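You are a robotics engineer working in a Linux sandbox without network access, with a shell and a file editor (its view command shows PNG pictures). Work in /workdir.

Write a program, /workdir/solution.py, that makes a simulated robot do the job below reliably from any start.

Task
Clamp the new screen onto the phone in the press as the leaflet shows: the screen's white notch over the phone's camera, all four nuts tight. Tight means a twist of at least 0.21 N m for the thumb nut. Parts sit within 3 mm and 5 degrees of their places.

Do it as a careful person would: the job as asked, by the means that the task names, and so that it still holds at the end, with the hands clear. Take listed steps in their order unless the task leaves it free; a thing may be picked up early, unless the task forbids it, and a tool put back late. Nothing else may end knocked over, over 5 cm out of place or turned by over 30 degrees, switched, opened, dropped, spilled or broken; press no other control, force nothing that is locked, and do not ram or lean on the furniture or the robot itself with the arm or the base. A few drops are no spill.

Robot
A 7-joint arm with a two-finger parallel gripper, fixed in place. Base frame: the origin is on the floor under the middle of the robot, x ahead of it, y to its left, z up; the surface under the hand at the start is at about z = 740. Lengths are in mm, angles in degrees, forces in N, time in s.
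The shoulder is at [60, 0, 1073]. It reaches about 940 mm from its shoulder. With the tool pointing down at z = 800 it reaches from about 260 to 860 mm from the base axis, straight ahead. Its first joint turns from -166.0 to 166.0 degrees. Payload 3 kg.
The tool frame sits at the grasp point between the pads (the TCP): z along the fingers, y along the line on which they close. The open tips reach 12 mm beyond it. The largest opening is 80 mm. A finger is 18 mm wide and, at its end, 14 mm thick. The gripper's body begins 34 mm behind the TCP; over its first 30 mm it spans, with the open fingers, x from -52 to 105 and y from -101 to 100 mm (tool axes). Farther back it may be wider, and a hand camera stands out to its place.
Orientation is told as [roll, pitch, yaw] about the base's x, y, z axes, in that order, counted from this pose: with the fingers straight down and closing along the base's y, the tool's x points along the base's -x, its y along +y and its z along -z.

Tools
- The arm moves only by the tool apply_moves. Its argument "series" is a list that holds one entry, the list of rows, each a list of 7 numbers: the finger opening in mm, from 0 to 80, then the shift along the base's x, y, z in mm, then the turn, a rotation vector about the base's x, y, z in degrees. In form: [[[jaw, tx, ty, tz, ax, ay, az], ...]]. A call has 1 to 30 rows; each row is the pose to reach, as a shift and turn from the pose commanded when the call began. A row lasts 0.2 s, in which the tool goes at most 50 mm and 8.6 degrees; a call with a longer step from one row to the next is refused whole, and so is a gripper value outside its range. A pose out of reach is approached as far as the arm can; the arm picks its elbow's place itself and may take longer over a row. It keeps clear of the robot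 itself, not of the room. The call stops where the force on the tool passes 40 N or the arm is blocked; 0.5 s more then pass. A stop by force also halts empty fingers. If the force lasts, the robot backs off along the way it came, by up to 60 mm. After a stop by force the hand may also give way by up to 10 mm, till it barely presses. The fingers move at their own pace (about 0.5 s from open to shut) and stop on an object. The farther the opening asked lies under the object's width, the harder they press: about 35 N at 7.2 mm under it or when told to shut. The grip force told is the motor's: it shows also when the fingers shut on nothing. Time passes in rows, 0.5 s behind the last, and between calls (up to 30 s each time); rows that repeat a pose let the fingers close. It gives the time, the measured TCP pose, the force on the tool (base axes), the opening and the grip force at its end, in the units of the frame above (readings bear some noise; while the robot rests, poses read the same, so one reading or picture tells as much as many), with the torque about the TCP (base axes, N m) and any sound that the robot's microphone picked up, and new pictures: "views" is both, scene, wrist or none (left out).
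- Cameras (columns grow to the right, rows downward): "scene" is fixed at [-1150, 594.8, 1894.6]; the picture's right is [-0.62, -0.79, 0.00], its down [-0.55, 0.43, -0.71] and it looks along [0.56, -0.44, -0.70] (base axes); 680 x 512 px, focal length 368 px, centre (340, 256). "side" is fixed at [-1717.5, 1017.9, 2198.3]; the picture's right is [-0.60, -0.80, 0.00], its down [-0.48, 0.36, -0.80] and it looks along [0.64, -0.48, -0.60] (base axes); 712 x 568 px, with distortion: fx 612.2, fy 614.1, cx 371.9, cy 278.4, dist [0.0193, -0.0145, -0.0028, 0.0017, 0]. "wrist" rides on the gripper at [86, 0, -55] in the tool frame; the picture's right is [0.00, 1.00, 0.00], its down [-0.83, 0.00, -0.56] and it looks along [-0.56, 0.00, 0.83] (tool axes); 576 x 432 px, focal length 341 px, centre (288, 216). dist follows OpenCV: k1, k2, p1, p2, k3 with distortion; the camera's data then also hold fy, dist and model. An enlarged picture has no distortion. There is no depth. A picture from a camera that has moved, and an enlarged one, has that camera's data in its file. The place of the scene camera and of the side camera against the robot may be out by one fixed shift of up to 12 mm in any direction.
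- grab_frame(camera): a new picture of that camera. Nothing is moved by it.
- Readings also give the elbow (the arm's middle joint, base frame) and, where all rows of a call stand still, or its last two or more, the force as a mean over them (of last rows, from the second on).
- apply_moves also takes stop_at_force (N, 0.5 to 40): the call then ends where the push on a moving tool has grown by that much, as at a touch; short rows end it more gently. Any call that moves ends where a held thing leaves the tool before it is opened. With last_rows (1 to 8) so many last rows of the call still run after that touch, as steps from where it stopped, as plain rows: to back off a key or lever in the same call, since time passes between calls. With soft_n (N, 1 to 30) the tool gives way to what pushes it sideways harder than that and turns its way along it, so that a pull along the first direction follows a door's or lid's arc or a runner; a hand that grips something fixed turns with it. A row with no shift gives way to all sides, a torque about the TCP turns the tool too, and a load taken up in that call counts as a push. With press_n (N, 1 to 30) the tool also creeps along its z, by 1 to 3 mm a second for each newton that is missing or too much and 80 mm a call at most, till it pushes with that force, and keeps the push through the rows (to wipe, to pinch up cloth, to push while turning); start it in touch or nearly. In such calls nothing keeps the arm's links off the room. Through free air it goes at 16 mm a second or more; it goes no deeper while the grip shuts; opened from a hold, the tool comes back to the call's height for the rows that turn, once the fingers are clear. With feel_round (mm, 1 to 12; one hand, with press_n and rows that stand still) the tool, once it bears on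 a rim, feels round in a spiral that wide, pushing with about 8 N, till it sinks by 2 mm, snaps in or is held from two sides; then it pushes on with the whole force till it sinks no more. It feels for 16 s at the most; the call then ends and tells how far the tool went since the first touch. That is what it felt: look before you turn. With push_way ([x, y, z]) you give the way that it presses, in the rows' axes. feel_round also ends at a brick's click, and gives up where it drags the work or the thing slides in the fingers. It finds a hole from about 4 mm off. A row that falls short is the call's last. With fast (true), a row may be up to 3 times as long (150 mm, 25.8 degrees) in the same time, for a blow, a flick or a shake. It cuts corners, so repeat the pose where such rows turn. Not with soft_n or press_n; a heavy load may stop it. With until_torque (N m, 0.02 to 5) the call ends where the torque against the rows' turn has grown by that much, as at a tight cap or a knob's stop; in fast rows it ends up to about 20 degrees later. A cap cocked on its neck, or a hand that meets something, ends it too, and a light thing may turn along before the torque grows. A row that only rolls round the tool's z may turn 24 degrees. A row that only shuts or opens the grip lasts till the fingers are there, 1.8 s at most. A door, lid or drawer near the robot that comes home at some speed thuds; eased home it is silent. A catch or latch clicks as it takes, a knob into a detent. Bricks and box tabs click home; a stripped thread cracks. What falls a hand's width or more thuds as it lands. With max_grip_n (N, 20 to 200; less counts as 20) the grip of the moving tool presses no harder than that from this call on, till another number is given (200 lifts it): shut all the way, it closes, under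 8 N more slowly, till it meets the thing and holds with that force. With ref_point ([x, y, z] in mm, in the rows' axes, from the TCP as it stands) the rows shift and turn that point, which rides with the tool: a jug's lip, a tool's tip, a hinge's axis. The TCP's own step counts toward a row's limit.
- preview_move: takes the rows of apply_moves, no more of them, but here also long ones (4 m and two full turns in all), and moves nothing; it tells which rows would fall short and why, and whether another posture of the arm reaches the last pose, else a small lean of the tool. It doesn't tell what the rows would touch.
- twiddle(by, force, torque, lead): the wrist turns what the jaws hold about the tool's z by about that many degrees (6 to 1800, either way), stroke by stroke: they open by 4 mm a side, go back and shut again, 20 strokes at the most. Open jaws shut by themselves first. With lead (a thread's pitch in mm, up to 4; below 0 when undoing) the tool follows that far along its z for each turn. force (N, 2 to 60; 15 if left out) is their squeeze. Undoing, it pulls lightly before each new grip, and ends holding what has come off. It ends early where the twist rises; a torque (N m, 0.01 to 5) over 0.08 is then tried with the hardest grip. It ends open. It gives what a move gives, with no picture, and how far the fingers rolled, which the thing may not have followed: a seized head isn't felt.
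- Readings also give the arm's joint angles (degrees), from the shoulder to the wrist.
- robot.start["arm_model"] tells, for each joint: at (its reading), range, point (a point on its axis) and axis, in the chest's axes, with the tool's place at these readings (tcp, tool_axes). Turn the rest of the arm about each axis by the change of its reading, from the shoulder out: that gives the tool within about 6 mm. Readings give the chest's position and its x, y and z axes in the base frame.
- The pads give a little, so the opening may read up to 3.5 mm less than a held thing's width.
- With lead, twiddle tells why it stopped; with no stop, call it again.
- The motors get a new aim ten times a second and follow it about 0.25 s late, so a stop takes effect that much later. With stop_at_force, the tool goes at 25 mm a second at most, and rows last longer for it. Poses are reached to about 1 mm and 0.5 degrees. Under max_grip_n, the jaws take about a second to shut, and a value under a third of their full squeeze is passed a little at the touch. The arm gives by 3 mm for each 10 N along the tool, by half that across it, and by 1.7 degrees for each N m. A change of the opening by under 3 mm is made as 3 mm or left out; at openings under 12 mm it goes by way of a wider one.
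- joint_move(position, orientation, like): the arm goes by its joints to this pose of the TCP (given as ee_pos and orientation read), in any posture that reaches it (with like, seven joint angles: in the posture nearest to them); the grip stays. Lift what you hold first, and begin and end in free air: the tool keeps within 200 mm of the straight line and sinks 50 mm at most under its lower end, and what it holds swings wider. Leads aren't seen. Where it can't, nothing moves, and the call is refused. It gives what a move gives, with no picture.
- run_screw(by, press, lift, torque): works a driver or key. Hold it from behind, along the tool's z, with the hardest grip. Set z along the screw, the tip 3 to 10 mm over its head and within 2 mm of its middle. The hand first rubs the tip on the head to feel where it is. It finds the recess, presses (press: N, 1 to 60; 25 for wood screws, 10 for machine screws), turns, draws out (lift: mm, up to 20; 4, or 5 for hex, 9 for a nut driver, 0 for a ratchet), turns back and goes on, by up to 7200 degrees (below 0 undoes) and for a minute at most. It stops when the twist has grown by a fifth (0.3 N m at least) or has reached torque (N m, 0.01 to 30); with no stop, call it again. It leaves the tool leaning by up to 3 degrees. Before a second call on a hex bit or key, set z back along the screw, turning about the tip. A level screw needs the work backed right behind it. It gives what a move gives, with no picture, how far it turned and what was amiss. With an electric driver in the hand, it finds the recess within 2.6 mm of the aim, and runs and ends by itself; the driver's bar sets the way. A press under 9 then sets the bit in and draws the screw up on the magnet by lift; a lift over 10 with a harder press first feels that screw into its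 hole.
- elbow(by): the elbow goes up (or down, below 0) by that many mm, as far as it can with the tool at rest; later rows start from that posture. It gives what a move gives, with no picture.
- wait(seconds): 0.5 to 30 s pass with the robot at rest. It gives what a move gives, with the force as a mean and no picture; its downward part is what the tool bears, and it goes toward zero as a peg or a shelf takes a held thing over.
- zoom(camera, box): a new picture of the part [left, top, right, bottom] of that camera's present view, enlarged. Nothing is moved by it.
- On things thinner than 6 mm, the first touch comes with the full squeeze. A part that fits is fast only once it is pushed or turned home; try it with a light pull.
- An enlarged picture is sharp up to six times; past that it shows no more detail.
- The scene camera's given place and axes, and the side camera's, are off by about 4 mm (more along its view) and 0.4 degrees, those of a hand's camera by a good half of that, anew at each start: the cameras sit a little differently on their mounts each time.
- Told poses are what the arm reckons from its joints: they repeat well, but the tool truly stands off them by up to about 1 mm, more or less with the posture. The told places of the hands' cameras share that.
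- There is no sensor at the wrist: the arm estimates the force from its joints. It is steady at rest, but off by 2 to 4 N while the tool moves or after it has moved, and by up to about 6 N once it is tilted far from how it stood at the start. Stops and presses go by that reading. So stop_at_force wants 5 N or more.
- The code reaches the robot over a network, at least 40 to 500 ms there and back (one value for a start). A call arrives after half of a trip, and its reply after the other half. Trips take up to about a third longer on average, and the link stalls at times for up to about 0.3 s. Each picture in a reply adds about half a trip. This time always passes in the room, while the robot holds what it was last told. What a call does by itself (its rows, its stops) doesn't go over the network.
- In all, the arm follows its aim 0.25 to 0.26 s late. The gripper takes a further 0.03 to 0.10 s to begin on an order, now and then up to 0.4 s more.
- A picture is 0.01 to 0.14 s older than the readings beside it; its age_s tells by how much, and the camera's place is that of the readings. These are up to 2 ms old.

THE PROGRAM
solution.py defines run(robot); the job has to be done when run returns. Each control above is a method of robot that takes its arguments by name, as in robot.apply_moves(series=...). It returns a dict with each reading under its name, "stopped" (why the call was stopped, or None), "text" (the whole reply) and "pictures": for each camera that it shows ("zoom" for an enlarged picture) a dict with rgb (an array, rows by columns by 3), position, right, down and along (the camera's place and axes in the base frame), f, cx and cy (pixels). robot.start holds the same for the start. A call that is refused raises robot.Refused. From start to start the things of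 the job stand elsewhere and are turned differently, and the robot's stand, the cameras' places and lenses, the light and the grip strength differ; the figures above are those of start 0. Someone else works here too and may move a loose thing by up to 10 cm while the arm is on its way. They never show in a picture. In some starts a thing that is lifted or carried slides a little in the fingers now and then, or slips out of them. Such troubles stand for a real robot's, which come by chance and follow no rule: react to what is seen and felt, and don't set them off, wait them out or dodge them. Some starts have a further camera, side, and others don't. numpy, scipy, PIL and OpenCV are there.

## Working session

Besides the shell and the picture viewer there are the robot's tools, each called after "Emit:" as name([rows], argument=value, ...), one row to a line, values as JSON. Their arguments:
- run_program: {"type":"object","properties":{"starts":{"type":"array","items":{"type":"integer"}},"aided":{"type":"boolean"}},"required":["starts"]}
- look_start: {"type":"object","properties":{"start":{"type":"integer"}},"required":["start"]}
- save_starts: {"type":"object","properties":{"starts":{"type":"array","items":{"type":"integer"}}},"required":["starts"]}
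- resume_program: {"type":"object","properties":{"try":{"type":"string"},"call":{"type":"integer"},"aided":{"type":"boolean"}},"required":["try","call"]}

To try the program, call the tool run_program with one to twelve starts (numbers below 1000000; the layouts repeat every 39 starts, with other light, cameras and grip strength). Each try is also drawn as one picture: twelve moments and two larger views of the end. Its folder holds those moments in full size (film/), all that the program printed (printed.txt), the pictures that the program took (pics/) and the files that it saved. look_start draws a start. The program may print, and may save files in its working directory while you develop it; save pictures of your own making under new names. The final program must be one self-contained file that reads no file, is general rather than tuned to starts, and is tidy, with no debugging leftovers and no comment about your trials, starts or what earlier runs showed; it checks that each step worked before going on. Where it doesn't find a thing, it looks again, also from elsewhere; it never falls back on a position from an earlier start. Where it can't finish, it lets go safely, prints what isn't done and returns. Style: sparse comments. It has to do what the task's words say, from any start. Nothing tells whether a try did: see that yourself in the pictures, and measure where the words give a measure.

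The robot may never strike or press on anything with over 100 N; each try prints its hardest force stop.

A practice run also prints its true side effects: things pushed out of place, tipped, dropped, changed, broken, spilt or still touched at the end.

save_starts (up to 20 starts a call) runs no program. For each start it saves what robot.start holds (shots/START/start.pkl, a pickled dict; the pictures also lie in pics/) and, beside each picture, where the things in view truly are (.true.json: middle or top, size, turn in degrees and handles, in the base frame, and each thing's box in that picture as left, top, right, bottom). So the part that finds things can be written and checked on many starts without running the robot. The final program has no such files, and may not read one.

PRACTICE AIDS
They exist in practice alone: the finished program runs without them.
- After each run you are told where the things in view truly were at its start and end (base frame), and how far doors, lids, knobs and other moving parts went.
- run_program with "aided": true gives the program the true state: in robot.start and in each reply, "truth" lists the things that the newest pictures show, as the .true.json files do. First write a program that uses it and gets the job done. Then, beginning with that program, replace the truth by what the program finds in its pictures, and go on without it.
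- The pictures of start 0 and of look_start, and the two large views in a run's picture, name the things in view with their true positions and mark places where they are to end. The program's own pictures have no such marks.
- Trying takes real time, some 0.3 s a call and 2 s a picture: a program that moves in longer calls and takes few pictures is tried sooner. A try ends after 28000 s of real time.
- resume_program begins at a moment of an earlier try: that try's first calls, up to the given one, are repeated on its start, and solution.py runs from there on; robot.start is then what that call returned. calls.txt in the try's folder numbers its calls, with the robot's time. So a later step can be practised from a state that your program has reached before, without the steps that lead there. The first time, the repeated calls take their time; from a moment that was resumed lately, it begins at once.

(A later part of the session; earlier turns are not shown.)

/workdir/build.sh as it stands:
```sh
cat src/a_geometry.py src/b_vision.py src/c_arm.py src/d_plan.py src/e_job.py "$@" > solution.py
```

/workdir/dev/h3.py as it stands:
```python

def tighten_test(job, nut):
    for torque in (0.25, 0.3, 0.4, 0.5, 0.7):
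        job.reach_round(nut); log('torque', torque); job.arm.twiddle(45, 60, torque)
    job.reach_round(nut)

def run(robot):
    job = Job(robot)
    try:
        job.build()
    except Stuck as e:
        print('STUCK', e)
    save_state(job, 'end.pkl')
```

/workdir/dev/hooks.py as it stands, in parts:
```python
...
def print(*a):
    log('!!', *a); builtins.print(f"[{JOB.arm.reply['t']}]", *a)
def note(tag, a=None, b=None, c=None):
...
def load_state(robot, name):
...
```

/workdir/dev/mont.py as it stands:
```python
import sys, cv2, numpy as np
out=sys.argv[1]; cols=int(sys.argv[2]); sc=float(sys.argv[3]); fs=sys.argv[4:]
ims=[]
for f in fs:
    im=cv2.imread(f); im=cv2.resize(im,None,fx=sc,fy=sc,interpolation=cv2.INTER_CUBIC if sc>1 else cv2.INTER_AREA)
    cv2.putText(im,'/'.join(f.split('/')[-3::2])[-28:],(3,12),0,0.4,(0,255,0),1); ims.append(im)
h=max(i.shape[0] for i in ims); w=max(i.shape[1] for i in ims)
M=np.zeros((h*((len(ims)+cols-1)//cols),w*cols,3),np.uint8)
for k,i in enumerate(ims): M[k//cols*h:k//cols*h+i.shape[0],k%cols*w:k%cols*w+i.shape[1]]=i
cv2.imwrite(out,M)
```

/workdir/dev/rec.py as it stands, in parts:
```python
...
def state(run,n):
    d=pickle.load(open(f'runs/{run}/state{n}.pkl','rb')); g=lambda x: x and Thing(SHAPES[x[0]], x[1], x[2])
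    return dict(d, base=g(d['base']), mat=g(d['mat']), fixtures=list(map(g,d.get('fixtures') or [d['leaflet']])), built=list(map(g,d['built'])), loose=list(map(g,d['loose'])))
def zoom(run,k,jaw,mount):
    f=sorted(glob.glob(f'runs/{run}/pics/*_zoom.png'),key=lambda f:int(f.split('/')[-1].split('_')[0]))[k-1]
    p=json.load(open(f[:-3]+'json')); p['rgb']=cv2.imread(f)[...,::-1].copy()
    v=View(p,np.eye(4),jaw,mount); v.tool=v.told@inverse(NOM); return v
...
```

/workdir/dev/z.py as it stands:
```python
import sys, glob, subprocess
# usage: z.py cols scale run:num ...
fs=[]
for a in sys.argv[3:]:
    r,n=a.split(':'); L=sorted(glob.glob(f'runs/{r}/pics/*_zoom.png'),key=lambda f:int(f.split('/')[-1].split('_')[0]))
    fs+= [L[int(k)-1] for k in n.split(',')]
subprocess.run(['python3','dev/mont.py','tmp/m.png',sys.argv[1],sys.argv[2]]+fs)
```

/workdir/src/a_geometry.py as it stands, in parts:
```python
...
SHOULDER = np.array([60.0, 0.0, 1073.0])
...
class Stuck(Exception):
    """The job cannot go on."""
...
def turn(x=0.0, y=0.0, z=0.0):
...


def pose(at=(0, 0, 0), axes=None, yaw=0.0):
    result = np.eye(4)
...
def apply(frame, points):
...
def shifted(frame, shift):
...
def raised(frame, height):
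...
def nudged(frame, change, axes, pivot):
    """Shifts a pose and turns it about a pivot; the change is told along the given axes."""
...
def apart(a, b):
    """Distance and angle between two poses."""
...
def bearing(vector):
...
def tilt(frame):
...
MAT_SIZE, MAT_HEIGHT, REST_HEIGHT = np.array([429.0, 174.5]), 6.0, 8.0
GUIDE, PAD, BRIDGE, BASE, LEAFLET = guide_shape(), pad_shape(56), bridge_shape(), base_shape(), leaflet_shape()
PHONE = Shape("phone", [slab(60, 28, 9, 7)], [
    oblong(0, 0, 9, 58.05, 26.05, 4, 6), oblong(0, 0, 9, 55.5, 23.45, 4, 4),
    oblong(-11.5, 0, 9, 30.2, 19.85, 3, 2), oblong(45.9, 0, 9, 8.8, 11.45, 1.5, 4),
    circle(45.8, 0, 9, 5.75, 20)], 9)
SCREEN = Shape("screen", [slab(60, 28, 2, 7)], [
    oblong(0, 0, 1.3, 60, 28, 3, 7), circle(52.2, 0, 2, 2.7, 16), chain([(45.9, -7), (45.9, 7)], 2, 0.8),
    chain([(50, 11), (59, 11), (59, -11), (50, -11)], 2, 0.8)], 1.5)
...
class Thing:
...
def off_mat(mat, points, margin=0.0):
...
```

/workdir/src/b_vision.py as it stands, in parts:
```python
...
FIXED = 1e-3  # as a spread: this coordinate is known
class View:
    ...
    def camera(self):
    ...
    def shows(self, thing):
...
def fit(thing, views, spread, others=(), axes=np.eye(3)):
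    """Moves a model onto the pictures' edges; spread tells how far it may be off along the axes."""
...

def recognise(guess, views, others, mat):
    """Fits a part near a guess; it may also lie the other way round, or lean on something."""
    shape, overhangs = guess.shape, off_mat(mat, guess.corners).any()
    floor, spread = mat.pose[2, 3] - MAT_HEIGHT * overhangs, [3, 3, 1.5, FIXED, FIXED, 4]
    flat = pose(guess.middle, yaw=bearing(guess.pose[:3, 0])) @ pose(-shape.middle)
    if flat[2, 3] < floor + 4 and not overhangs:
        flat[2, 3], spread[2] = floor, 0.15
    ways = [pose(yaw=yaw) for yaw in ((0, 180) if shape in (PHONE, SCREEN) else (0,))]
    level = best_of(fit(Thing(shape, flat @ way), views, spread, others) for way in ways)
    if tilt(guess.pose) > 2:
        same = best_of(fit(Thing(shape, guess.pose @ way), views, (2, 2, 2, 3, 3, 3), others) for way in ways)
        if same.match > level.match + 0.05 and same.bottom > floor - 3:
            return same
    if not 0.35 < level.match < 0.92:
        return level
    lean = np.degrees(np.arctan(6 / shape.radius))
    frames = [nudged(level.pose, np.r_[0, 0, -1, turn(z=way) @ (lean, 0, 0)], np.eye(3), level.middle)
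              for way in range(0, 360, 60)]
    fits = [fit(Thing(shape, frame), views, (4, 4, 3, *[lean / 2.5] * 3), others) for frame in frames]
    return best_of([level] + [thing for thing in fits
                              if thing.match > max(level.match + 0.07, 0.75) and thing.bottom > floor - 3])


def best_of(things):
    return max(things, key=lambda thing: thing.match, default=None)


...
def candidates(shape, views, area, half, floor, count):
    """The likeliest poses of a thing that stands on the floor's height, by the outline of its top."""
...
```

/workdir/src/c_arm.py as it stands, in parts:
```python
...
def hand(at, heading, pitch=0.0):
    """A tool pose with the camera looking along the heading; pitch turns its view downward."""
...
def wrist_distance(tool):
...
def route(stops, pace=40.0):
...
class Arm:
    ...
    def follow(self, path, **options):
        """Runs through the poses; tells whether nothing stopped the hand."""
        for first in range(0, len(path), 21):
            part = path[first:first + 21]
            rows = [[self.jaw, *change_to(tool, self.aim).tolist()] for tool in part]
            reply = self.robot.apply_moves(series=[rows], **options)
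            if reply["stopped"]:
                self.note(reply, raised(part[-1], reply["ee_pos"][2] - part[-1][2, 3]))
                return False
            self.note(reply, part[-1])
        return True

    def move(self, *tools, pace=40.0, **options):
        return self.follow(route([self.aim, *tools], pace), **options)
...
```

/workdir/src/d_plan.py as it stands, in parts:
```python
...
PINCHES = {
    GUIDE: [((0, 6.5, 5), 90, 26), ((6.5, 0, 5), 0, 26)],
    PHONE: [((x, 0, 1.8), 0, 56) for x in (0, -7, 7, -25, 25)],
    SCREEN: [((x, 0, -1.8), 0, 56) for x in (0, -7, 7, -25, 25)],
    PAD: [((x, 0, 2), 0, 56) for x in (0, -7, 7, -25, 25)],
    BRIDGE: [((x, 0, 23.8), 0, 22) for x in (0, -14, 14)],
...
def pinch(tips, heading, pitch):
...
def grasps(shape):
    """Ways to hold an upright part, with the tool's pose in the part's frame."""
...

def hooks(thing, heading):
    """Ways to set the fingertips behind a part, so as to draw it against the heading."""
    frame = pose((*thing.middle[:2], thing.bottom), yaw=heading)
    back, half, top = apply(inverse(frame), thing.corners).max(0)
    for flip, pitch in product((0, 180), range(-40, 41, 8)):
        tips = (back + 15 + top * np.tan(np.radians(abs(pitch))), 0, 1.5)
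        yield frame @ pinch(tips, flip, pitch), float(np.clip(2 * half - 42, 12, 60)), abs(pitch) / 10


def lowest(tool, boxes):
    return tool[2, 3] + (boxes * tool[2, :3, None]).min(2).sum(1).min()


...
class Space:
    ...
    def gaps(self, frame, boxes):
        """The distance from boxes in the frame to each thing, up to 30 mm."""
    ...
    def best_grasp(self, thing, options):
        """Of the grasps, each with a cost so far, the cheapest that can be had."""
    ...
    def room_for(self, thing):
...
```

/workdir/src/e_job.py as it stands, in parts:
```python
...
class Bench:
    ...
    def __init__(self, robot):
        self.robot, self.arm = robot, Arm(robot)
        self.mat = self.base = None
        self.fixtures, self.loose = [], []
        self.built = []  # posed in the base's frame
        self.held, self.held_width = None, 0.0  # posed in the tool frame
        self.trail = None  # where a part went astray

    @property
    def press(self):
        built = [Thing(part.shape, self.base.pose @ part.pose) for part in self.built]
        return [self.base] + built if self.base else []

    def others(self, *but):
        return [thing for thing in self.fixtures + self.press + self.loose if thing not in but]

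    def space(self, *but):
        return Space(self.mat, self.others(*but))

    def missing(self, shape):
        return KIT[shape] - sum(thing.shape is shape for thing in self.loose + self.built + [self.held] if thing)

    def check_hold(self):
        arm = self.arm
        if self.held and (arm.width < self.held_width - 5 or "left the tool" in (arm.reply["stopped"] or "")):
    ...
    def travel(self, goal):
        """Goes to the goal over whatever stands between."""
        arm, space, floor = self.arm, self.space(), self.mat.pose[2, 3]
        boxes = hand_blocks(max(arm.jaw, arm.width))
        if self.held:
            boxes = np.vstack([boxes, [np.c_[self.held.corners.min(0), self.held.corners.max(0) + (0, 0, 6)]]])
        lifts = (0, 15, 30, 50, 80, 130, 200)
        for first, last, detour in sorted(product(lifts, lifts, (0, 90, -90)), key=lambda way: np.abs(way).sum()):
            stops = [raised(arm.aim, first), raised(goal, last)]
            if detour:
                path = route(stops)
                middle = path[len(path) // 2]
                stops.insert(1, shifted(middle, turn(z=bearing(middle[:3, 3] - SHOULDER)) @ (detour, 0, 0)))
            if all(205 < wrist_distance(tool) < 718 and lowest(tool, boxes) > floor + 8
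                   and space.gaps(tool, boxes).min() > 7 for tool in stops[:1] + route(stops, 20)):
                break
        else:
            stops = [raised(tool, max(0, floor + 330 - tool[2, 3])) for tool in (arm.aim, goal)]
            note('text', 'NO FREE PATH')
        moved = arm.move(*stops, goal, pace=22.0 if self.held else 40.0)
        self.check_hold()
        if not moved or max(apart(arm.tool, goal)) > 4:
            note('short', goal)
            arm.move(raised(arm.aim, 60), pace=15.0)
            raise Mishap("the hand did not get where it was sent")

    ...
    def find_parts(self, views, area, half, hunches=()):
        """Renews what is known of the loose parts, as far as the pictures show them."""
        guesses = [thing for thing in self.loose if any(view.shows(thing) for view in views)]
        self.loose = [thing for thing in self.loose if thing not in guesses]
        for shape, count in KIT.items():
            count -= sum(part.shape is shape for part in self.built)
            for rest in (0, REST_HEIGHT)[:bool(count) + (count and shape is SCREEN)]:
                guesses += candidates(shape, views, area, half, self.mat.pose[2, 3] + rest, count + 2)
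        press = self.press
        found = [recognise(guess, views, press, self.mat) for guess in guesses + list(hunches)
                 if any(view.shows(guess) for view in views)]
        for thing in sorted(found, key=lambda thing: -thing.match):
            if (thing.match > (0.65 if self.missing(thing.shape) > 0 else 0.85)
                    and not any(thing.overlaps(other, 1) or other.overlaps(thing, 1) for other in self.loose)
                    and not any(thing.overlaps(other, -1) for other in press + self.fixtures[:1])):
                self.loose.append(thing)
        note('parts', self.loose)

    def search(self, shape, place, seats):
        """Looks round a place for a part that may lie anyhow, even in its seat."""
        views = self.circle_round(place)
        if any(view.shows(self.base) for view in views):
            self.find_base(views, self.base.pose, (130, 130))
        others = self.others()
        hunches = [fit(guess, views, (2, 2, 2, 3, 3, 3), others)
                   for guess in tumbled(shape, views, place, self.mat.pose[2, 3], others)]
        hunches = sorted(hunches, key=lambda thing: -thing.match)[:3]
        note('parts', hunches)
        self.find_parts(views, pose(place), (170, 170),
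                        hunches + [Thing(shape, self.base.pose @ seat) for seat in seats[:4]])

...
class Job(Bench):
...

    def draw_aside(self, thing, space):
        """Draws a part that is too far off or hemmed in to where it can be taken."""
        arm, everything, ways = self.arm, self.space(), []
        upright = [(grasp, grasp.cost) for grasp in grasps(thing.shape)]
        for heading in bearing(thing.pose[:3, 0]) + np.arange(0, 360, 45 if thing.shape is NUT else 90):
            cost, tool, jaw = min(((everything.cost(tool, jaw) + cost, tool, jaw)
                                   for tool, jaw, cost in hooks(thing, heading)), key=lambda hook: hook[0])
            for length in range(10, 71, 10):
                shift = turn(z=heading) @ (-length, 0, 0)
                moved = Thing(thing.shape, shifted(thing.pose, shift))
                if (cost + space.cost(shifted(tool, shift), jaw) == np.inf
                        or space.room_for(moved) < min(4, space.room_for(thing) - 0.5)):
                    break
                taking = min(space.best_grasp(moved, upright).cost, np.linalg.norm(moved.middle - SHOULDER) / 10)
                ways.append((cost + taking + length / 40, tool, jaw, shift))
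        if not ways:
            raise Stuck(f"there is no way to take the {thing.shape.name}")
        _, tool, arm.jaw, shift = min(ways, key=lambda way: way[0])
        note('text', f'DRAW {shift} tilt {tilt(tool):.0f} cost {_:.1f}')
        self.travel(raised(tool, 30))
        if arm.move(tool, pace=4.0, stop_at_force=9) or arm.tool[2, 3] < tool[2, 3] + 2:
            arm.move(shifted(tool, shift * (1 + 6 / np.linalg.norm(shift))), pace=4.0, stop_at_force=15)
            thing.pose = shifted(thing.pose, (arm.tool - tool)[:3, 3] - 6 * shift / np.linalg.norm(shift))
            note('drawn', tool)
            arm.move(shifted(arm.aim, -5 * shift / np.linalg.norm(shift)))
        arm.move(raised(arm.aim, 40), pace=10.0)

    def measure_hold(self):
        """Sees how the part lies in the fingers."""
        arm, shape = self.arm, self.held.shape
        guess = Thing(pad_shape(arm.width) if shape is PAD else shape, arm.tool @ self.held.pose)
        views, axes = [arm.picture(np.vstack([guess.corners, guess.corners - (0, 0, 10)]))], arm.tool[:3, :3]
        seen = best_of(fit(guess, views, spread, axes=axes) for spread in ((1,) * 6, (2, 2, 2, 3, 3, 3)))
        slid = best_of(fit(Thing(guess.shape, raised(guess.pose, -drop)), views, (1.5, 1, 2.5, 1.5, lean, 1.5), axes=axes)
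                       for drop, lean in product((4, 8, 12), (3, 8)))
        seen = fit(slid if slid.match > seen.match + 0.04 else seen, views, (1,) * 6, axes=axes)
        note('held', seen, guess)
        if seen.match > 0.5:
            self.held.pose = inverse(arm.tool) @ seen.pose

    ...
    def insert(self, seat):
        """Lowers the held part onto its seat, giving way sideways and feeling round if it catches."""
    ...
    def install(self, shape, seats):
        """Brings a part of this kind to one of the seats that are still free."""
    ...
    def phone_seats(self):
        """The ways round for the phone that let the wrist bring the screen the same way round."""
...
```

View /workdir/tmp/m.png

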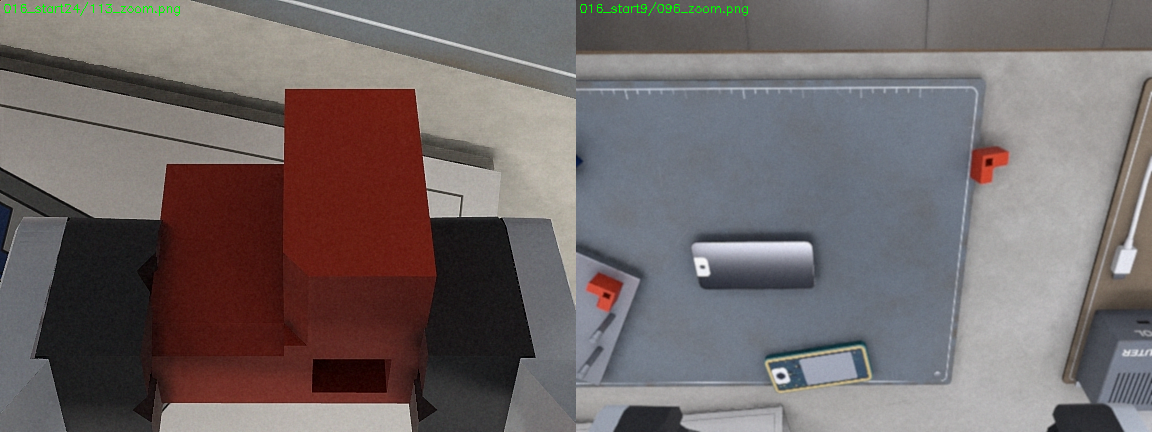

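```bash
cd /workdir && python3 - <<'E'
import re
def sub(f, a, b):
    s=open(f).read(); assert s.count(a)==1,(f,a,s.count(a)); open(f,'w').write(s.replace(a,b))
def between(f, a, b, new):
    s=open(f).read(); i=s.index(a); j=s.index(b,i); open(f,'w').write(s[:i]+new+s[j:])
between('src/d_plan.py','def hooks(','def lowest(','')
between('src/e_job.py','    def draw_aside(','    def measure_hold(','''    def draw_aside(self, thing, space):
        """Bears lightly on a part that is too far off or hemmed in, and draws it to where it can be taken."""
        arm, shape, ways = self.arm, thing.shape, []
        top = apply(thing.pose, (*PINCHES[shape][0][0][:2], shape.height))
        inward, upright = bearing(SHOULDER - top), [(grasp, grasp.cost) for grasp in grasps(shape)]
        tool = min((pinch(top, inward + flip, pitch) for flip, pitch in product((0, 180), range(-40, 41, 8))),
                   key=lambda tool: space.cost(tool, 0) + (180 - tilt(tool)) / 10)
        for swing in range(0, 360, 30):
            for length in range(10, 71, 10):
                shift = turn(z=inward + swing) @ (length, 0, 0)
                moved = Thing(shape, shifted(thing.pose, shift))
                if (space.cost(shifted(tool, shift), 0) == np.inf
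                        or space.room_for(moved) < min(6, space.room_for(thing) - 0.5)):
                    break
                cost = min(space.best_grasp(moved, upright).cost, 80 + 30 * np.cos(np.radians(180 - swing)) * length / 70)
                ways.append((cost + length / 40 + 3 * off_mat(self.mat, moved.corners).any(), shift))
        cost, shift = min(ways, key=lambda way: way[0], default=(np.inf, None))
        if cost > 78:
            raise Stuck(f"there is no way to take the {shape.name}")
        note('text', f'DRAW {shift} tilt {tilt(tool):.0f} cost {cost:.1f}')
        arm.jaw = 0.0
        self.travel(raised(tool, 25))
        arm.move(raised(tool, 2), pace=5.0, stop_at_force=9)
        arm.press(5)
        note('pressed', tool)
        arm.move(shifted(arm.aim, shift), pace=4.0, press_n=5, push_way=[0, 0, -1])
        note('drawn', tool)
        thing.pose = shifted(thing.pose, shift)
        arm.move(raised(arm.aim, 40), pace=10.0)

''')
between('src/e_job.py','        lifts = (0, 15, 30, 50','        moved = arm.move(*stops','''        lifts, most, stops = (0, 15, 30, 50, 80, 130, 200), -np.inf, None
        for first, last, detour in sorted(product(lifts, lifts, (0, 90, -90)), key=lambda way: np.abs(way).sum()):
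            way = [raised(arm.aim, first), raised(goal, last)]
            if detour:
                path = route(way)
                middle = path[len(path) // 2]
                way.insert(1, shifted(middle, turn(z=bearing(middle[:3, 3] - SHOULDER)) @ (detour, 0, 0)))
            room = 7.0
            for tool in way[:1] + route(way, 20):
                reach = wrist_distance(tool)
                room = min(room, reach - 198, 725 - reach, lowest(tool, boxes) - floor, space.gaps(tool, boxes).min())
                if room <= most:
                    break
            else:
                most, stops = room, way
                if room == 7.0:
                    break
        if most < 7: note('text', f'TIGHT PATH {most:.1f}')
        if most <= 0:
            stops = [raised(arm.aim, 60), hand(self.mat.middle + (0, 0, 300), bearing(self.mat.pose[:3, 1])),
                     raised(goal, 100)]
''')
sub('src/c_arm.py','''            self.note(reply, part[-1])
        return True''','''            self.note(reply, part[-1])
            if max(apart(self.tool, part[-1])) > 12:
                return False
        return True''')
sub('src/a_geometry.py','''    @property
    def middle(self):
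        return apply(self.pose, self.shape.middle)
''','''    @property
    def merit(self):
        """The match, less a little for lying tipped over, which is the less likely."""
        return self.match - 0.04 * (self.pose[2, 2] < 0.7 and self.shape is not LEAFLET)

    @property
    def middle(self):
        return apply(self.pose, self.shape.middle)
''')
sub('src/a_geometry.py'," and self.shape is not LEAFLET)",")")
sub('src/b_vision.py',"key=lambda thing: thing.match, default=None","key=lambda thing: thing.merit, default=None")
sub('src/b_vision.py',"    if tilt(guess.pose) > 2:\n","    if tilt(guess.pose) > 2:\n        if shape is GUIDE:\n            ways.append(pose((0, 0, shape.height), turn(x=180), 90))\n")
sub('src/e_job.py',"sorted(found, key=lambda thing: -thing.match)","sorted(found, key=lambda thing: -thing.merit)")
sub('src/e_job.py',"sorted(hunches, key=lambda thing: -thing.match)","sorted(hunches, key=lambda thing: -thing.merit)")
E
cat > dev/h7.py <<'E'

def run(robot):
    job = load_state(robot, '/workdir/runs/016_start24/state4.pkl')
    try:
        job.install(PHONE, job.phone_seats())
    except Stuck as e:
        print('STUCK', e)
E
sh build.sh dev/hooks.py dev/h7.py; grep -n " 204.6 s" runs/016_start24/calls.txt
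cat > dev/v2.py <<'E'
exec(open('dev/rec.py').read())
run='016_start9'; st=state(run,3); base=st['base']
press=[base]+[Thing(p.shape,base.pose@p.pose) for p in st['built']]
for k in (26,27):
    v=zoom(run,k,80,st['mount']); print(v.tool[:3,3], tilt(v.tool))
    for g in st['loose']:
        if g.shape is GUIDE:
            t=time.time(); r=recognise(g,[v],press,st['mat']); print(g.middle,tilt(g.pose),v.shows(g),r.middle,tilt(r.pose),r.match,time.time()-t)
E
python3 dev/v2.py; grep -n "parts" runs/016_start9/log.txt | tail -4 | grep -o "^[0-9:.]* \|guide[^ ]* [^ ]* [^ ]*"
```

```text
95:95 204.6 s apply_moves
[ -58.32  659.19 1101.62] 175.77460323682917
[ 190.47  596.7  1134.62] 155.527342231856
34:172.3 
guide[-102, 775, 752]0.91/15
35:197.6 
37:212.7 
guide[-102, 774, 755]0.92/17
guide[-102, 774, 755]0.92/16
guide[-102, 774, 755]0.91/164
38:212.7 
guide[-102, 774, 755]0.92/17
```

Emit:
resume_program(try="016_start24", call=95, aided=true)

```text
start 24: the program ran to its end; ended at 266 s after 26 calls; force stops 0; side effects: none; picture: runs/017_start24/film.png
truly, at the start (base frame, mm): press base middle [472.0, 602.0, 773.0], turned 66.0 degrees; corner guide middle [433.0, 341.0, 756.0], turned 100.0 degrees; corner guide middle [172.0, 694.0, 756.0], turned -25.0 degrees; corner guide middle [296.0, 418.0, 756.0], turned 42.0 degrees; corner guide middle [128.0, 734.0, 756.0], turned 54.0 degrees; screenless phone middle [331.0, 806.0, 750.0], turned -30.0 degrees; new screen middle [308.0, 654.0, 755.0], turned -45.0 degrees; rubber press pad middle [524.0, 235.0, 751.0], turned 116.0 degrees; clamp bridge middle [540.0, 389.0, 762.0], turned 141.0 degrees; clamp bridge middle [693.0, 407.0, 762.0], turned -113.0 degrees; thumb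 nut middle [599.0, 159.0, 753.0], turned 85.0 degrees; thumb nut middle [726.0, 301.0, 753.0], turned -116.0 degrees; thumb nut middle [803.0, 345.0, 753.0], turned 2.0 degrees; thumb nut middle [652.0, 126.0, 753.0], turned 75.0 degrees
truly, at the end (base frame, mm): press base middle [472.0, 602.0, 773.0], turned 66.0 degrees; corner guide middle [421.0, 558.0, 768.0], turned 156.0 degrees; corner guide middle [523.0, 646.0, 768.0], turned -25.0 degrees; corner guide middle [473.0, 535.0, 768.0], turned -115.0 degrees; corner guide middle [470.0, 669.0, 768.0], turned 65.0 degrees; screenless phone middle [472.0, 602.0, 762.0], turned -114.0 degrees; new screen middle [308.0, 654.0, 755.0], turned -45.0 degrees; rubber press pad middle [524.0, 235.0, 751.0], turned 116.0 degrees; clamp bridge middle [540.0, 389.0, 762.0], turned 141.0 degrees; clamp bridge middle [693.0, 407.0, 762.0], turned -113.0 degrees; thumb nut middle [599.0, 159.0, 753.0], turned 85.0 degrees; thumb nut middle [726.0, 301.0, 753.0], turned -116.0 degrees; thumb nut middle [803.0, 345.0, 753.0], turned 2.0 degrees; thumb nut middle [652.0, 126.0, 753.0], turned 75.0 degrees; grey work mat middle [460.0, 502.0, 747.0], turned -45.0 degrees; screen press leaflet middle [689.0, 710.0, 873.0], turned -43.0 degrees
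```

```bash
cd /workdir && cut -c1-200 runs/017_start24/log.txt; sed -n 74,94p runs/016_start9/calls.txt | tr '\n' ';'; python3 dev/z.py 2 1 016_start9:30,31,32,33
```

```text
saved state4.pkl 204.6
['stopped', 'text', '1.00 times; it has an f, cx and cy of its own', 'truth', 'pictures']
207.5 parts: nut[653, 125, 756]1.00/5 nut[806, 346, 753]0.99/7 nut[727, 301, 753]0.94 nut[600, 159, 753]0.94 bridge[694, 408, 762]0.93 pad[525, 235, 751]1.00 bridge[542, 389, 761]0.99 screen[309, 654,
207.5 PLAN phone cost inf
207.5 DRAW [ 13.8  -68.63   0.  ] tilt 156 cost 6.3
220.9   pressed: off [0.4  0.75 0.13] [0.06 0.17 0.11] F [-1.5, -2.5, 4.6] w 0.0 18.0 q7 3.7 
225.4   drawn: off [ 12.8  -66.45   0.03] [0.34 0.08 0.21] F [-2.3, 1.1, 7.4] w 0.0 17.3 q7 2.7 
229.9 parts: nut[653, 125, 756]1.00/5 nut[806, 346, 753]0.99/7 nut[727, 301, 753]0.94 nut[600, 159, 753]0.94 bridge[694, 408, 762]0.93 pad[525, 235, 751]1.00 bridge[542, 389, 761]0.99 screen[309, 654,
229.9 PLAN phone cost 9.1 tips [0.   0.   5.45] pitch 8 tilt 8 open 70 twist 83 wd 715
237.1   hover: match 1.00 at [342.71 746.28 750.79] moved [ 0.03 -0.24  0.3 ] [-0.   -0.   -0.08] err [0.71 0.28 0.79] yaw -28 tilt 0 #3
242.6   down: off [-0.78  0.11 -0.93] [-0.23 -0.22  0.08] F [-0.8, 0.4, 1.0] w 69.8 0.1 q7 -80.7 
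244.4   gripped: off [-0.68  0.11 -1.03] [0.27 0.08 0.04] F [-0.3, 0.5, 1.4] w 55.4 23.1 q7 -80.8 
251.7   held: match 1.00 at [473.25 601.21 818.59] moved [ 0.61 -0.33  0.5 ] [-0.08 -0.16  0.  ] err [ 0.25 -0.79  0.59] yaw -114 tilt 0 #4
251.7   base: match 0.85 at [472.09 601.34 773.2 ] moved [-0.74  0.02 -0.11] [-0.    0.    0.33] err [ 0.09 -0.66  0.2 ] yaw 66 tilt 0 #5
261.4   seated: off [0.3  0.19 0.48] [-0.42  0.31  0.27] F [-1.5, -1.1, 6.0] w 55.4 23.3 q7 -6.8 
266.1   check: match 1.00 at [472.57 601.26 763.34] moved [ 0.48 -0.08  0.64] [-0.01 -0.03  0.22] err [ 0.57 -0.74  1.34] yaw -114 tilt 0 #6
74 159.7 s apply_moves;75 159.9 s zoom;76 163.7 s apply_moves;77 163.9 s zoom;78 166.7 s apply_moves;79 166.9 s zoom;80 169.5 s apply_moves;81 169.7 s zoom;82 172.3 s apply_moves;83 172.5 s zoom;84 196.8 s apply_moves;85 197.6 s apply_moves;86 197.8 s zoom;87 204.1 s apply_moves;88 204.3 s zoom;89 208.1 s apply_moves;90 208.3 s zoom;91 212.7 s apply_moves;92 212.9 s zoom;93 224.5 s apply_moves;
```

View /workdir/tmp/m.png

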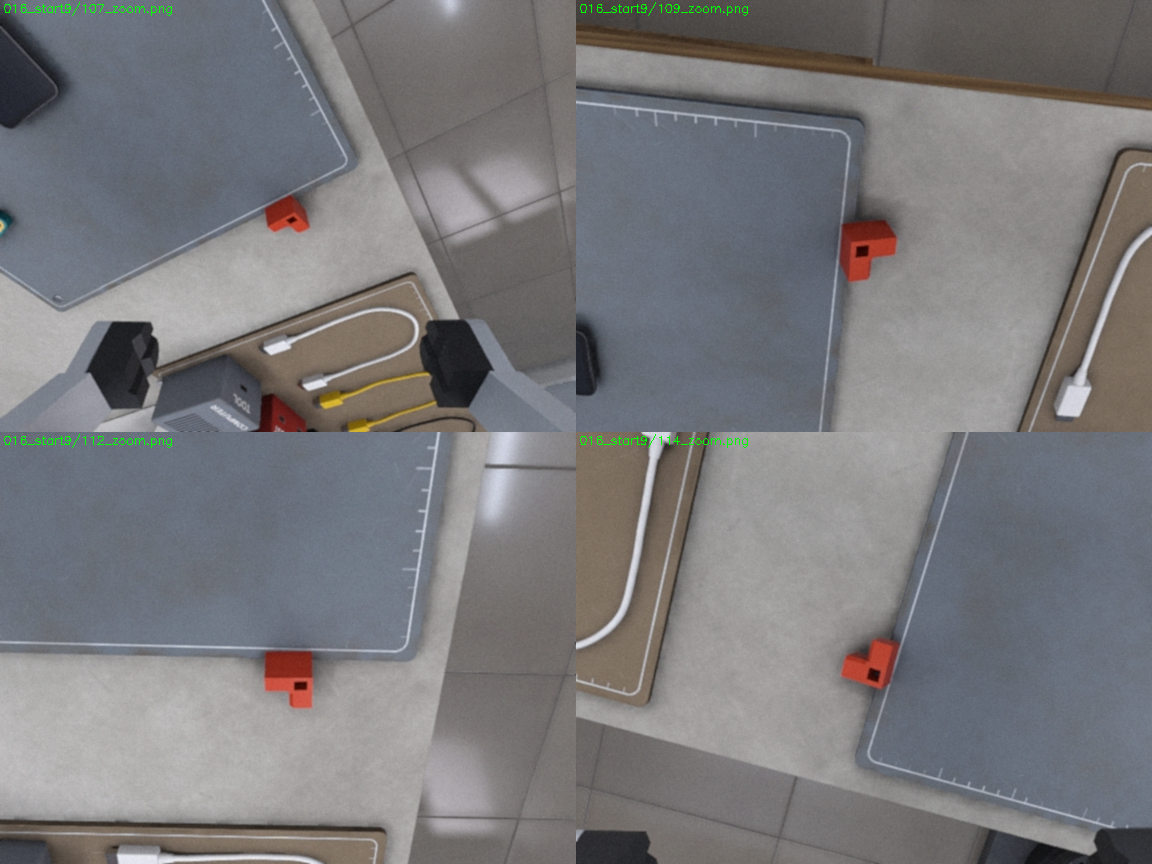

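```bash
cd /workdir && cat > dev/v2.py <<'E'
exec(open('dev/rec.py').read())
run='016_start9'; st=state(run,3); base=st['base']
press=[base]+[Thing(p.shape,base.pose@p.pose) for p in st['built']]
V=[zoom(run,k,80,st['mount']) for k in (26,27,28,29)]
t=time.time(); G=candidates(GUIDE,V,st['mat'].pose,MAT_SIZE+70,746.7,3); print(time.time()-t)
F=[recognise(g,V,press,st['mat']) for g in G]
for g,r in zip(G,F): print(g.middle,g.match,r.middle,tilt(r.pose),r.match,r.bottom)
g=best_of(f for f in F if f.middle[0]<0); v=zoom(run,30,80,st['mount'])
print(v.shows(g)); r=recognise(g,[v],press,st['mat']); print(r.middle,tilt(r.pose),r.match,r.bottom)
r=fit(g,[v],(2,2,2,3,3,3));print(r.middle,tilt(r.pose),r.match,r.bottom, st['mat'].pose[2,3])
E
python3 dev/v2.py; grep "parts" runs/016_start9/log.txt | head -1 | cut -c1-900
```

```text
1.5861964225769043
[-104.88  776.06  756.7 ] 0.7192074060440063 [-102.31  775.17  751.68] 15.552160573552555 0.9148936170212766 738.5218434943732
[268.56 540.45 756.7 ] 0.5323815941810608 [267.56 539.24 756.58] 8.537736462515939e-07 0.7914438502673797 746.5795122840079
[252.11 597.67 756.7 ] 0.4713580012321472 [252.21 597.52 756.56] 8.537736462515939e-07 0.6727272727272727 746.5638252911627
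True
[-103.69  777.36  752.28] 1.2074182697257333e-06 0.6170212765957447 742.2772680860586
[-102.42  776.87  750.3 ] 17.022427316379627 0.9411764705882353 736.940634523098 746.5879536658671
33.9 parts: guide[-102, 775, 751]0.91/15 pad[542, 468, 752]0.91 guide[-42, 810, 758]0.89 bridge[157, 461, 763]0.86 nut[368, 261, 754]0.86 guide[26, 745, 757]0.86 phone[187, 830, 751]0.85 nut[563, 223, 753]0.85 screen[130, 689, 756]0.84 nut[633, 313, 752]0.84 bridge[513, 328, 763]0.84 nut[416, 398, 754]0.82 guide[79, 500, 758]0.81
```

```bash
cd /workdir && python3 - <<'E'
def between(f, a, b, new):
    s=open(f).read(); i=s.index(a); j=s.index(b,i); open(f,'w').write(s[:i]+new+s[j:])
between('src/b_vision.py','def recognise(','def best_of(','''def recognise(guess, views, others, mat):
    """Fits a part near a guess; it may also lie the other way round, or lean on something."""
    shape, overhangs = guess.shape, off_mat(mat, guess.corners).any()
    floor, spread = mat.pose[2, 3] - MAT_HEIGHT * overhangs, [3, 3, 1.5, FIXED, FIXED, 4]
    flat = pose(guess.middle, yaw=bearing(guess.pose[:3, 0])) @ pose(-shape.middle)
    if flat[2, 3] < floor + 4 and not overhangs:
        flat[2, 3], spread[2] = floor, 0.15
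    ways = [pose(yaw=yaw) for yaw in ((0, 180) if shape in (PHONE, SCREEN) else (0,))]
    level, leaning = best_of(fit(Thing(shape, flat @ way), views, spread, others) for way in ways), []
    if tilt(guess.pose) > 2:
        if shape is GUIDE:
            ways.append(pose((0, 0, shape.height), turn(x=180), 90))
        leaning = [fit(Thing(shape, guess.pose @ way), views, (2, 2, 2, 3, 3, 3), others) for way in ways]
    if 0.35 < level.match < 0.9 and all(thing.match < level.match + 0.08 for thing in leaning):
        lean = np.degrees(np.arctan(6 / shape.radius))
        frames = [nudged(level.pose, np.r_[0, 0, -1, turn(z=way) @ (lean, 0, 0)], np.eye(3), level.middle)
                  for way in range(0, 360, 60)]
        leaning += [fit(Thing(shape, frame), views, (4, 4, 3, *[lean / 2.5] * 3), others) for frame in frames]
    best = best_of([level] + [thing for thing in leaning
                              if thing.match > max(level.match + 0.08, 0.65) and thing.bottom > floor - 6])
    sight = np.mean([view.camera[:3, 3] for view in views], 0) - best.middle
    return Thing(shape, shifted(best.pose, sight / sight[2] * max(0, floor - 0.5 - best.bottom)), best.match)


''')
E
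python3 dev/v2.py; sh build.sh dev/hooks.py dev/h3.py
```

```text
1.5459094047546387
[-104.88  776.06  756.7 ] 0.7192074060440063 [-101.26  774.05  753.25] 15.552160573552555 0.9148936170212766 740.0879536658671
[268.56 540.45 756.7 ] 0.5323815941810608 [267.56 539.24 756.58] 8.537736462515939e-07 0.7914438502673797 746.5795122840079
[252.11 597.67 756.7 ] 0.4713580012321472 [252.21 597.52 756.56] 8.537736462515939e-07 0.6727272727272727 746.5638252911627
True
[-101.85  774.73  753.45] 17.017198789036822 0.9411764705882353 740.0879536658671
[-102.26  776.27  751.2 ] 17.017198789036822 0.9411764705882353 737.8397220431987 746.5879536658671
```

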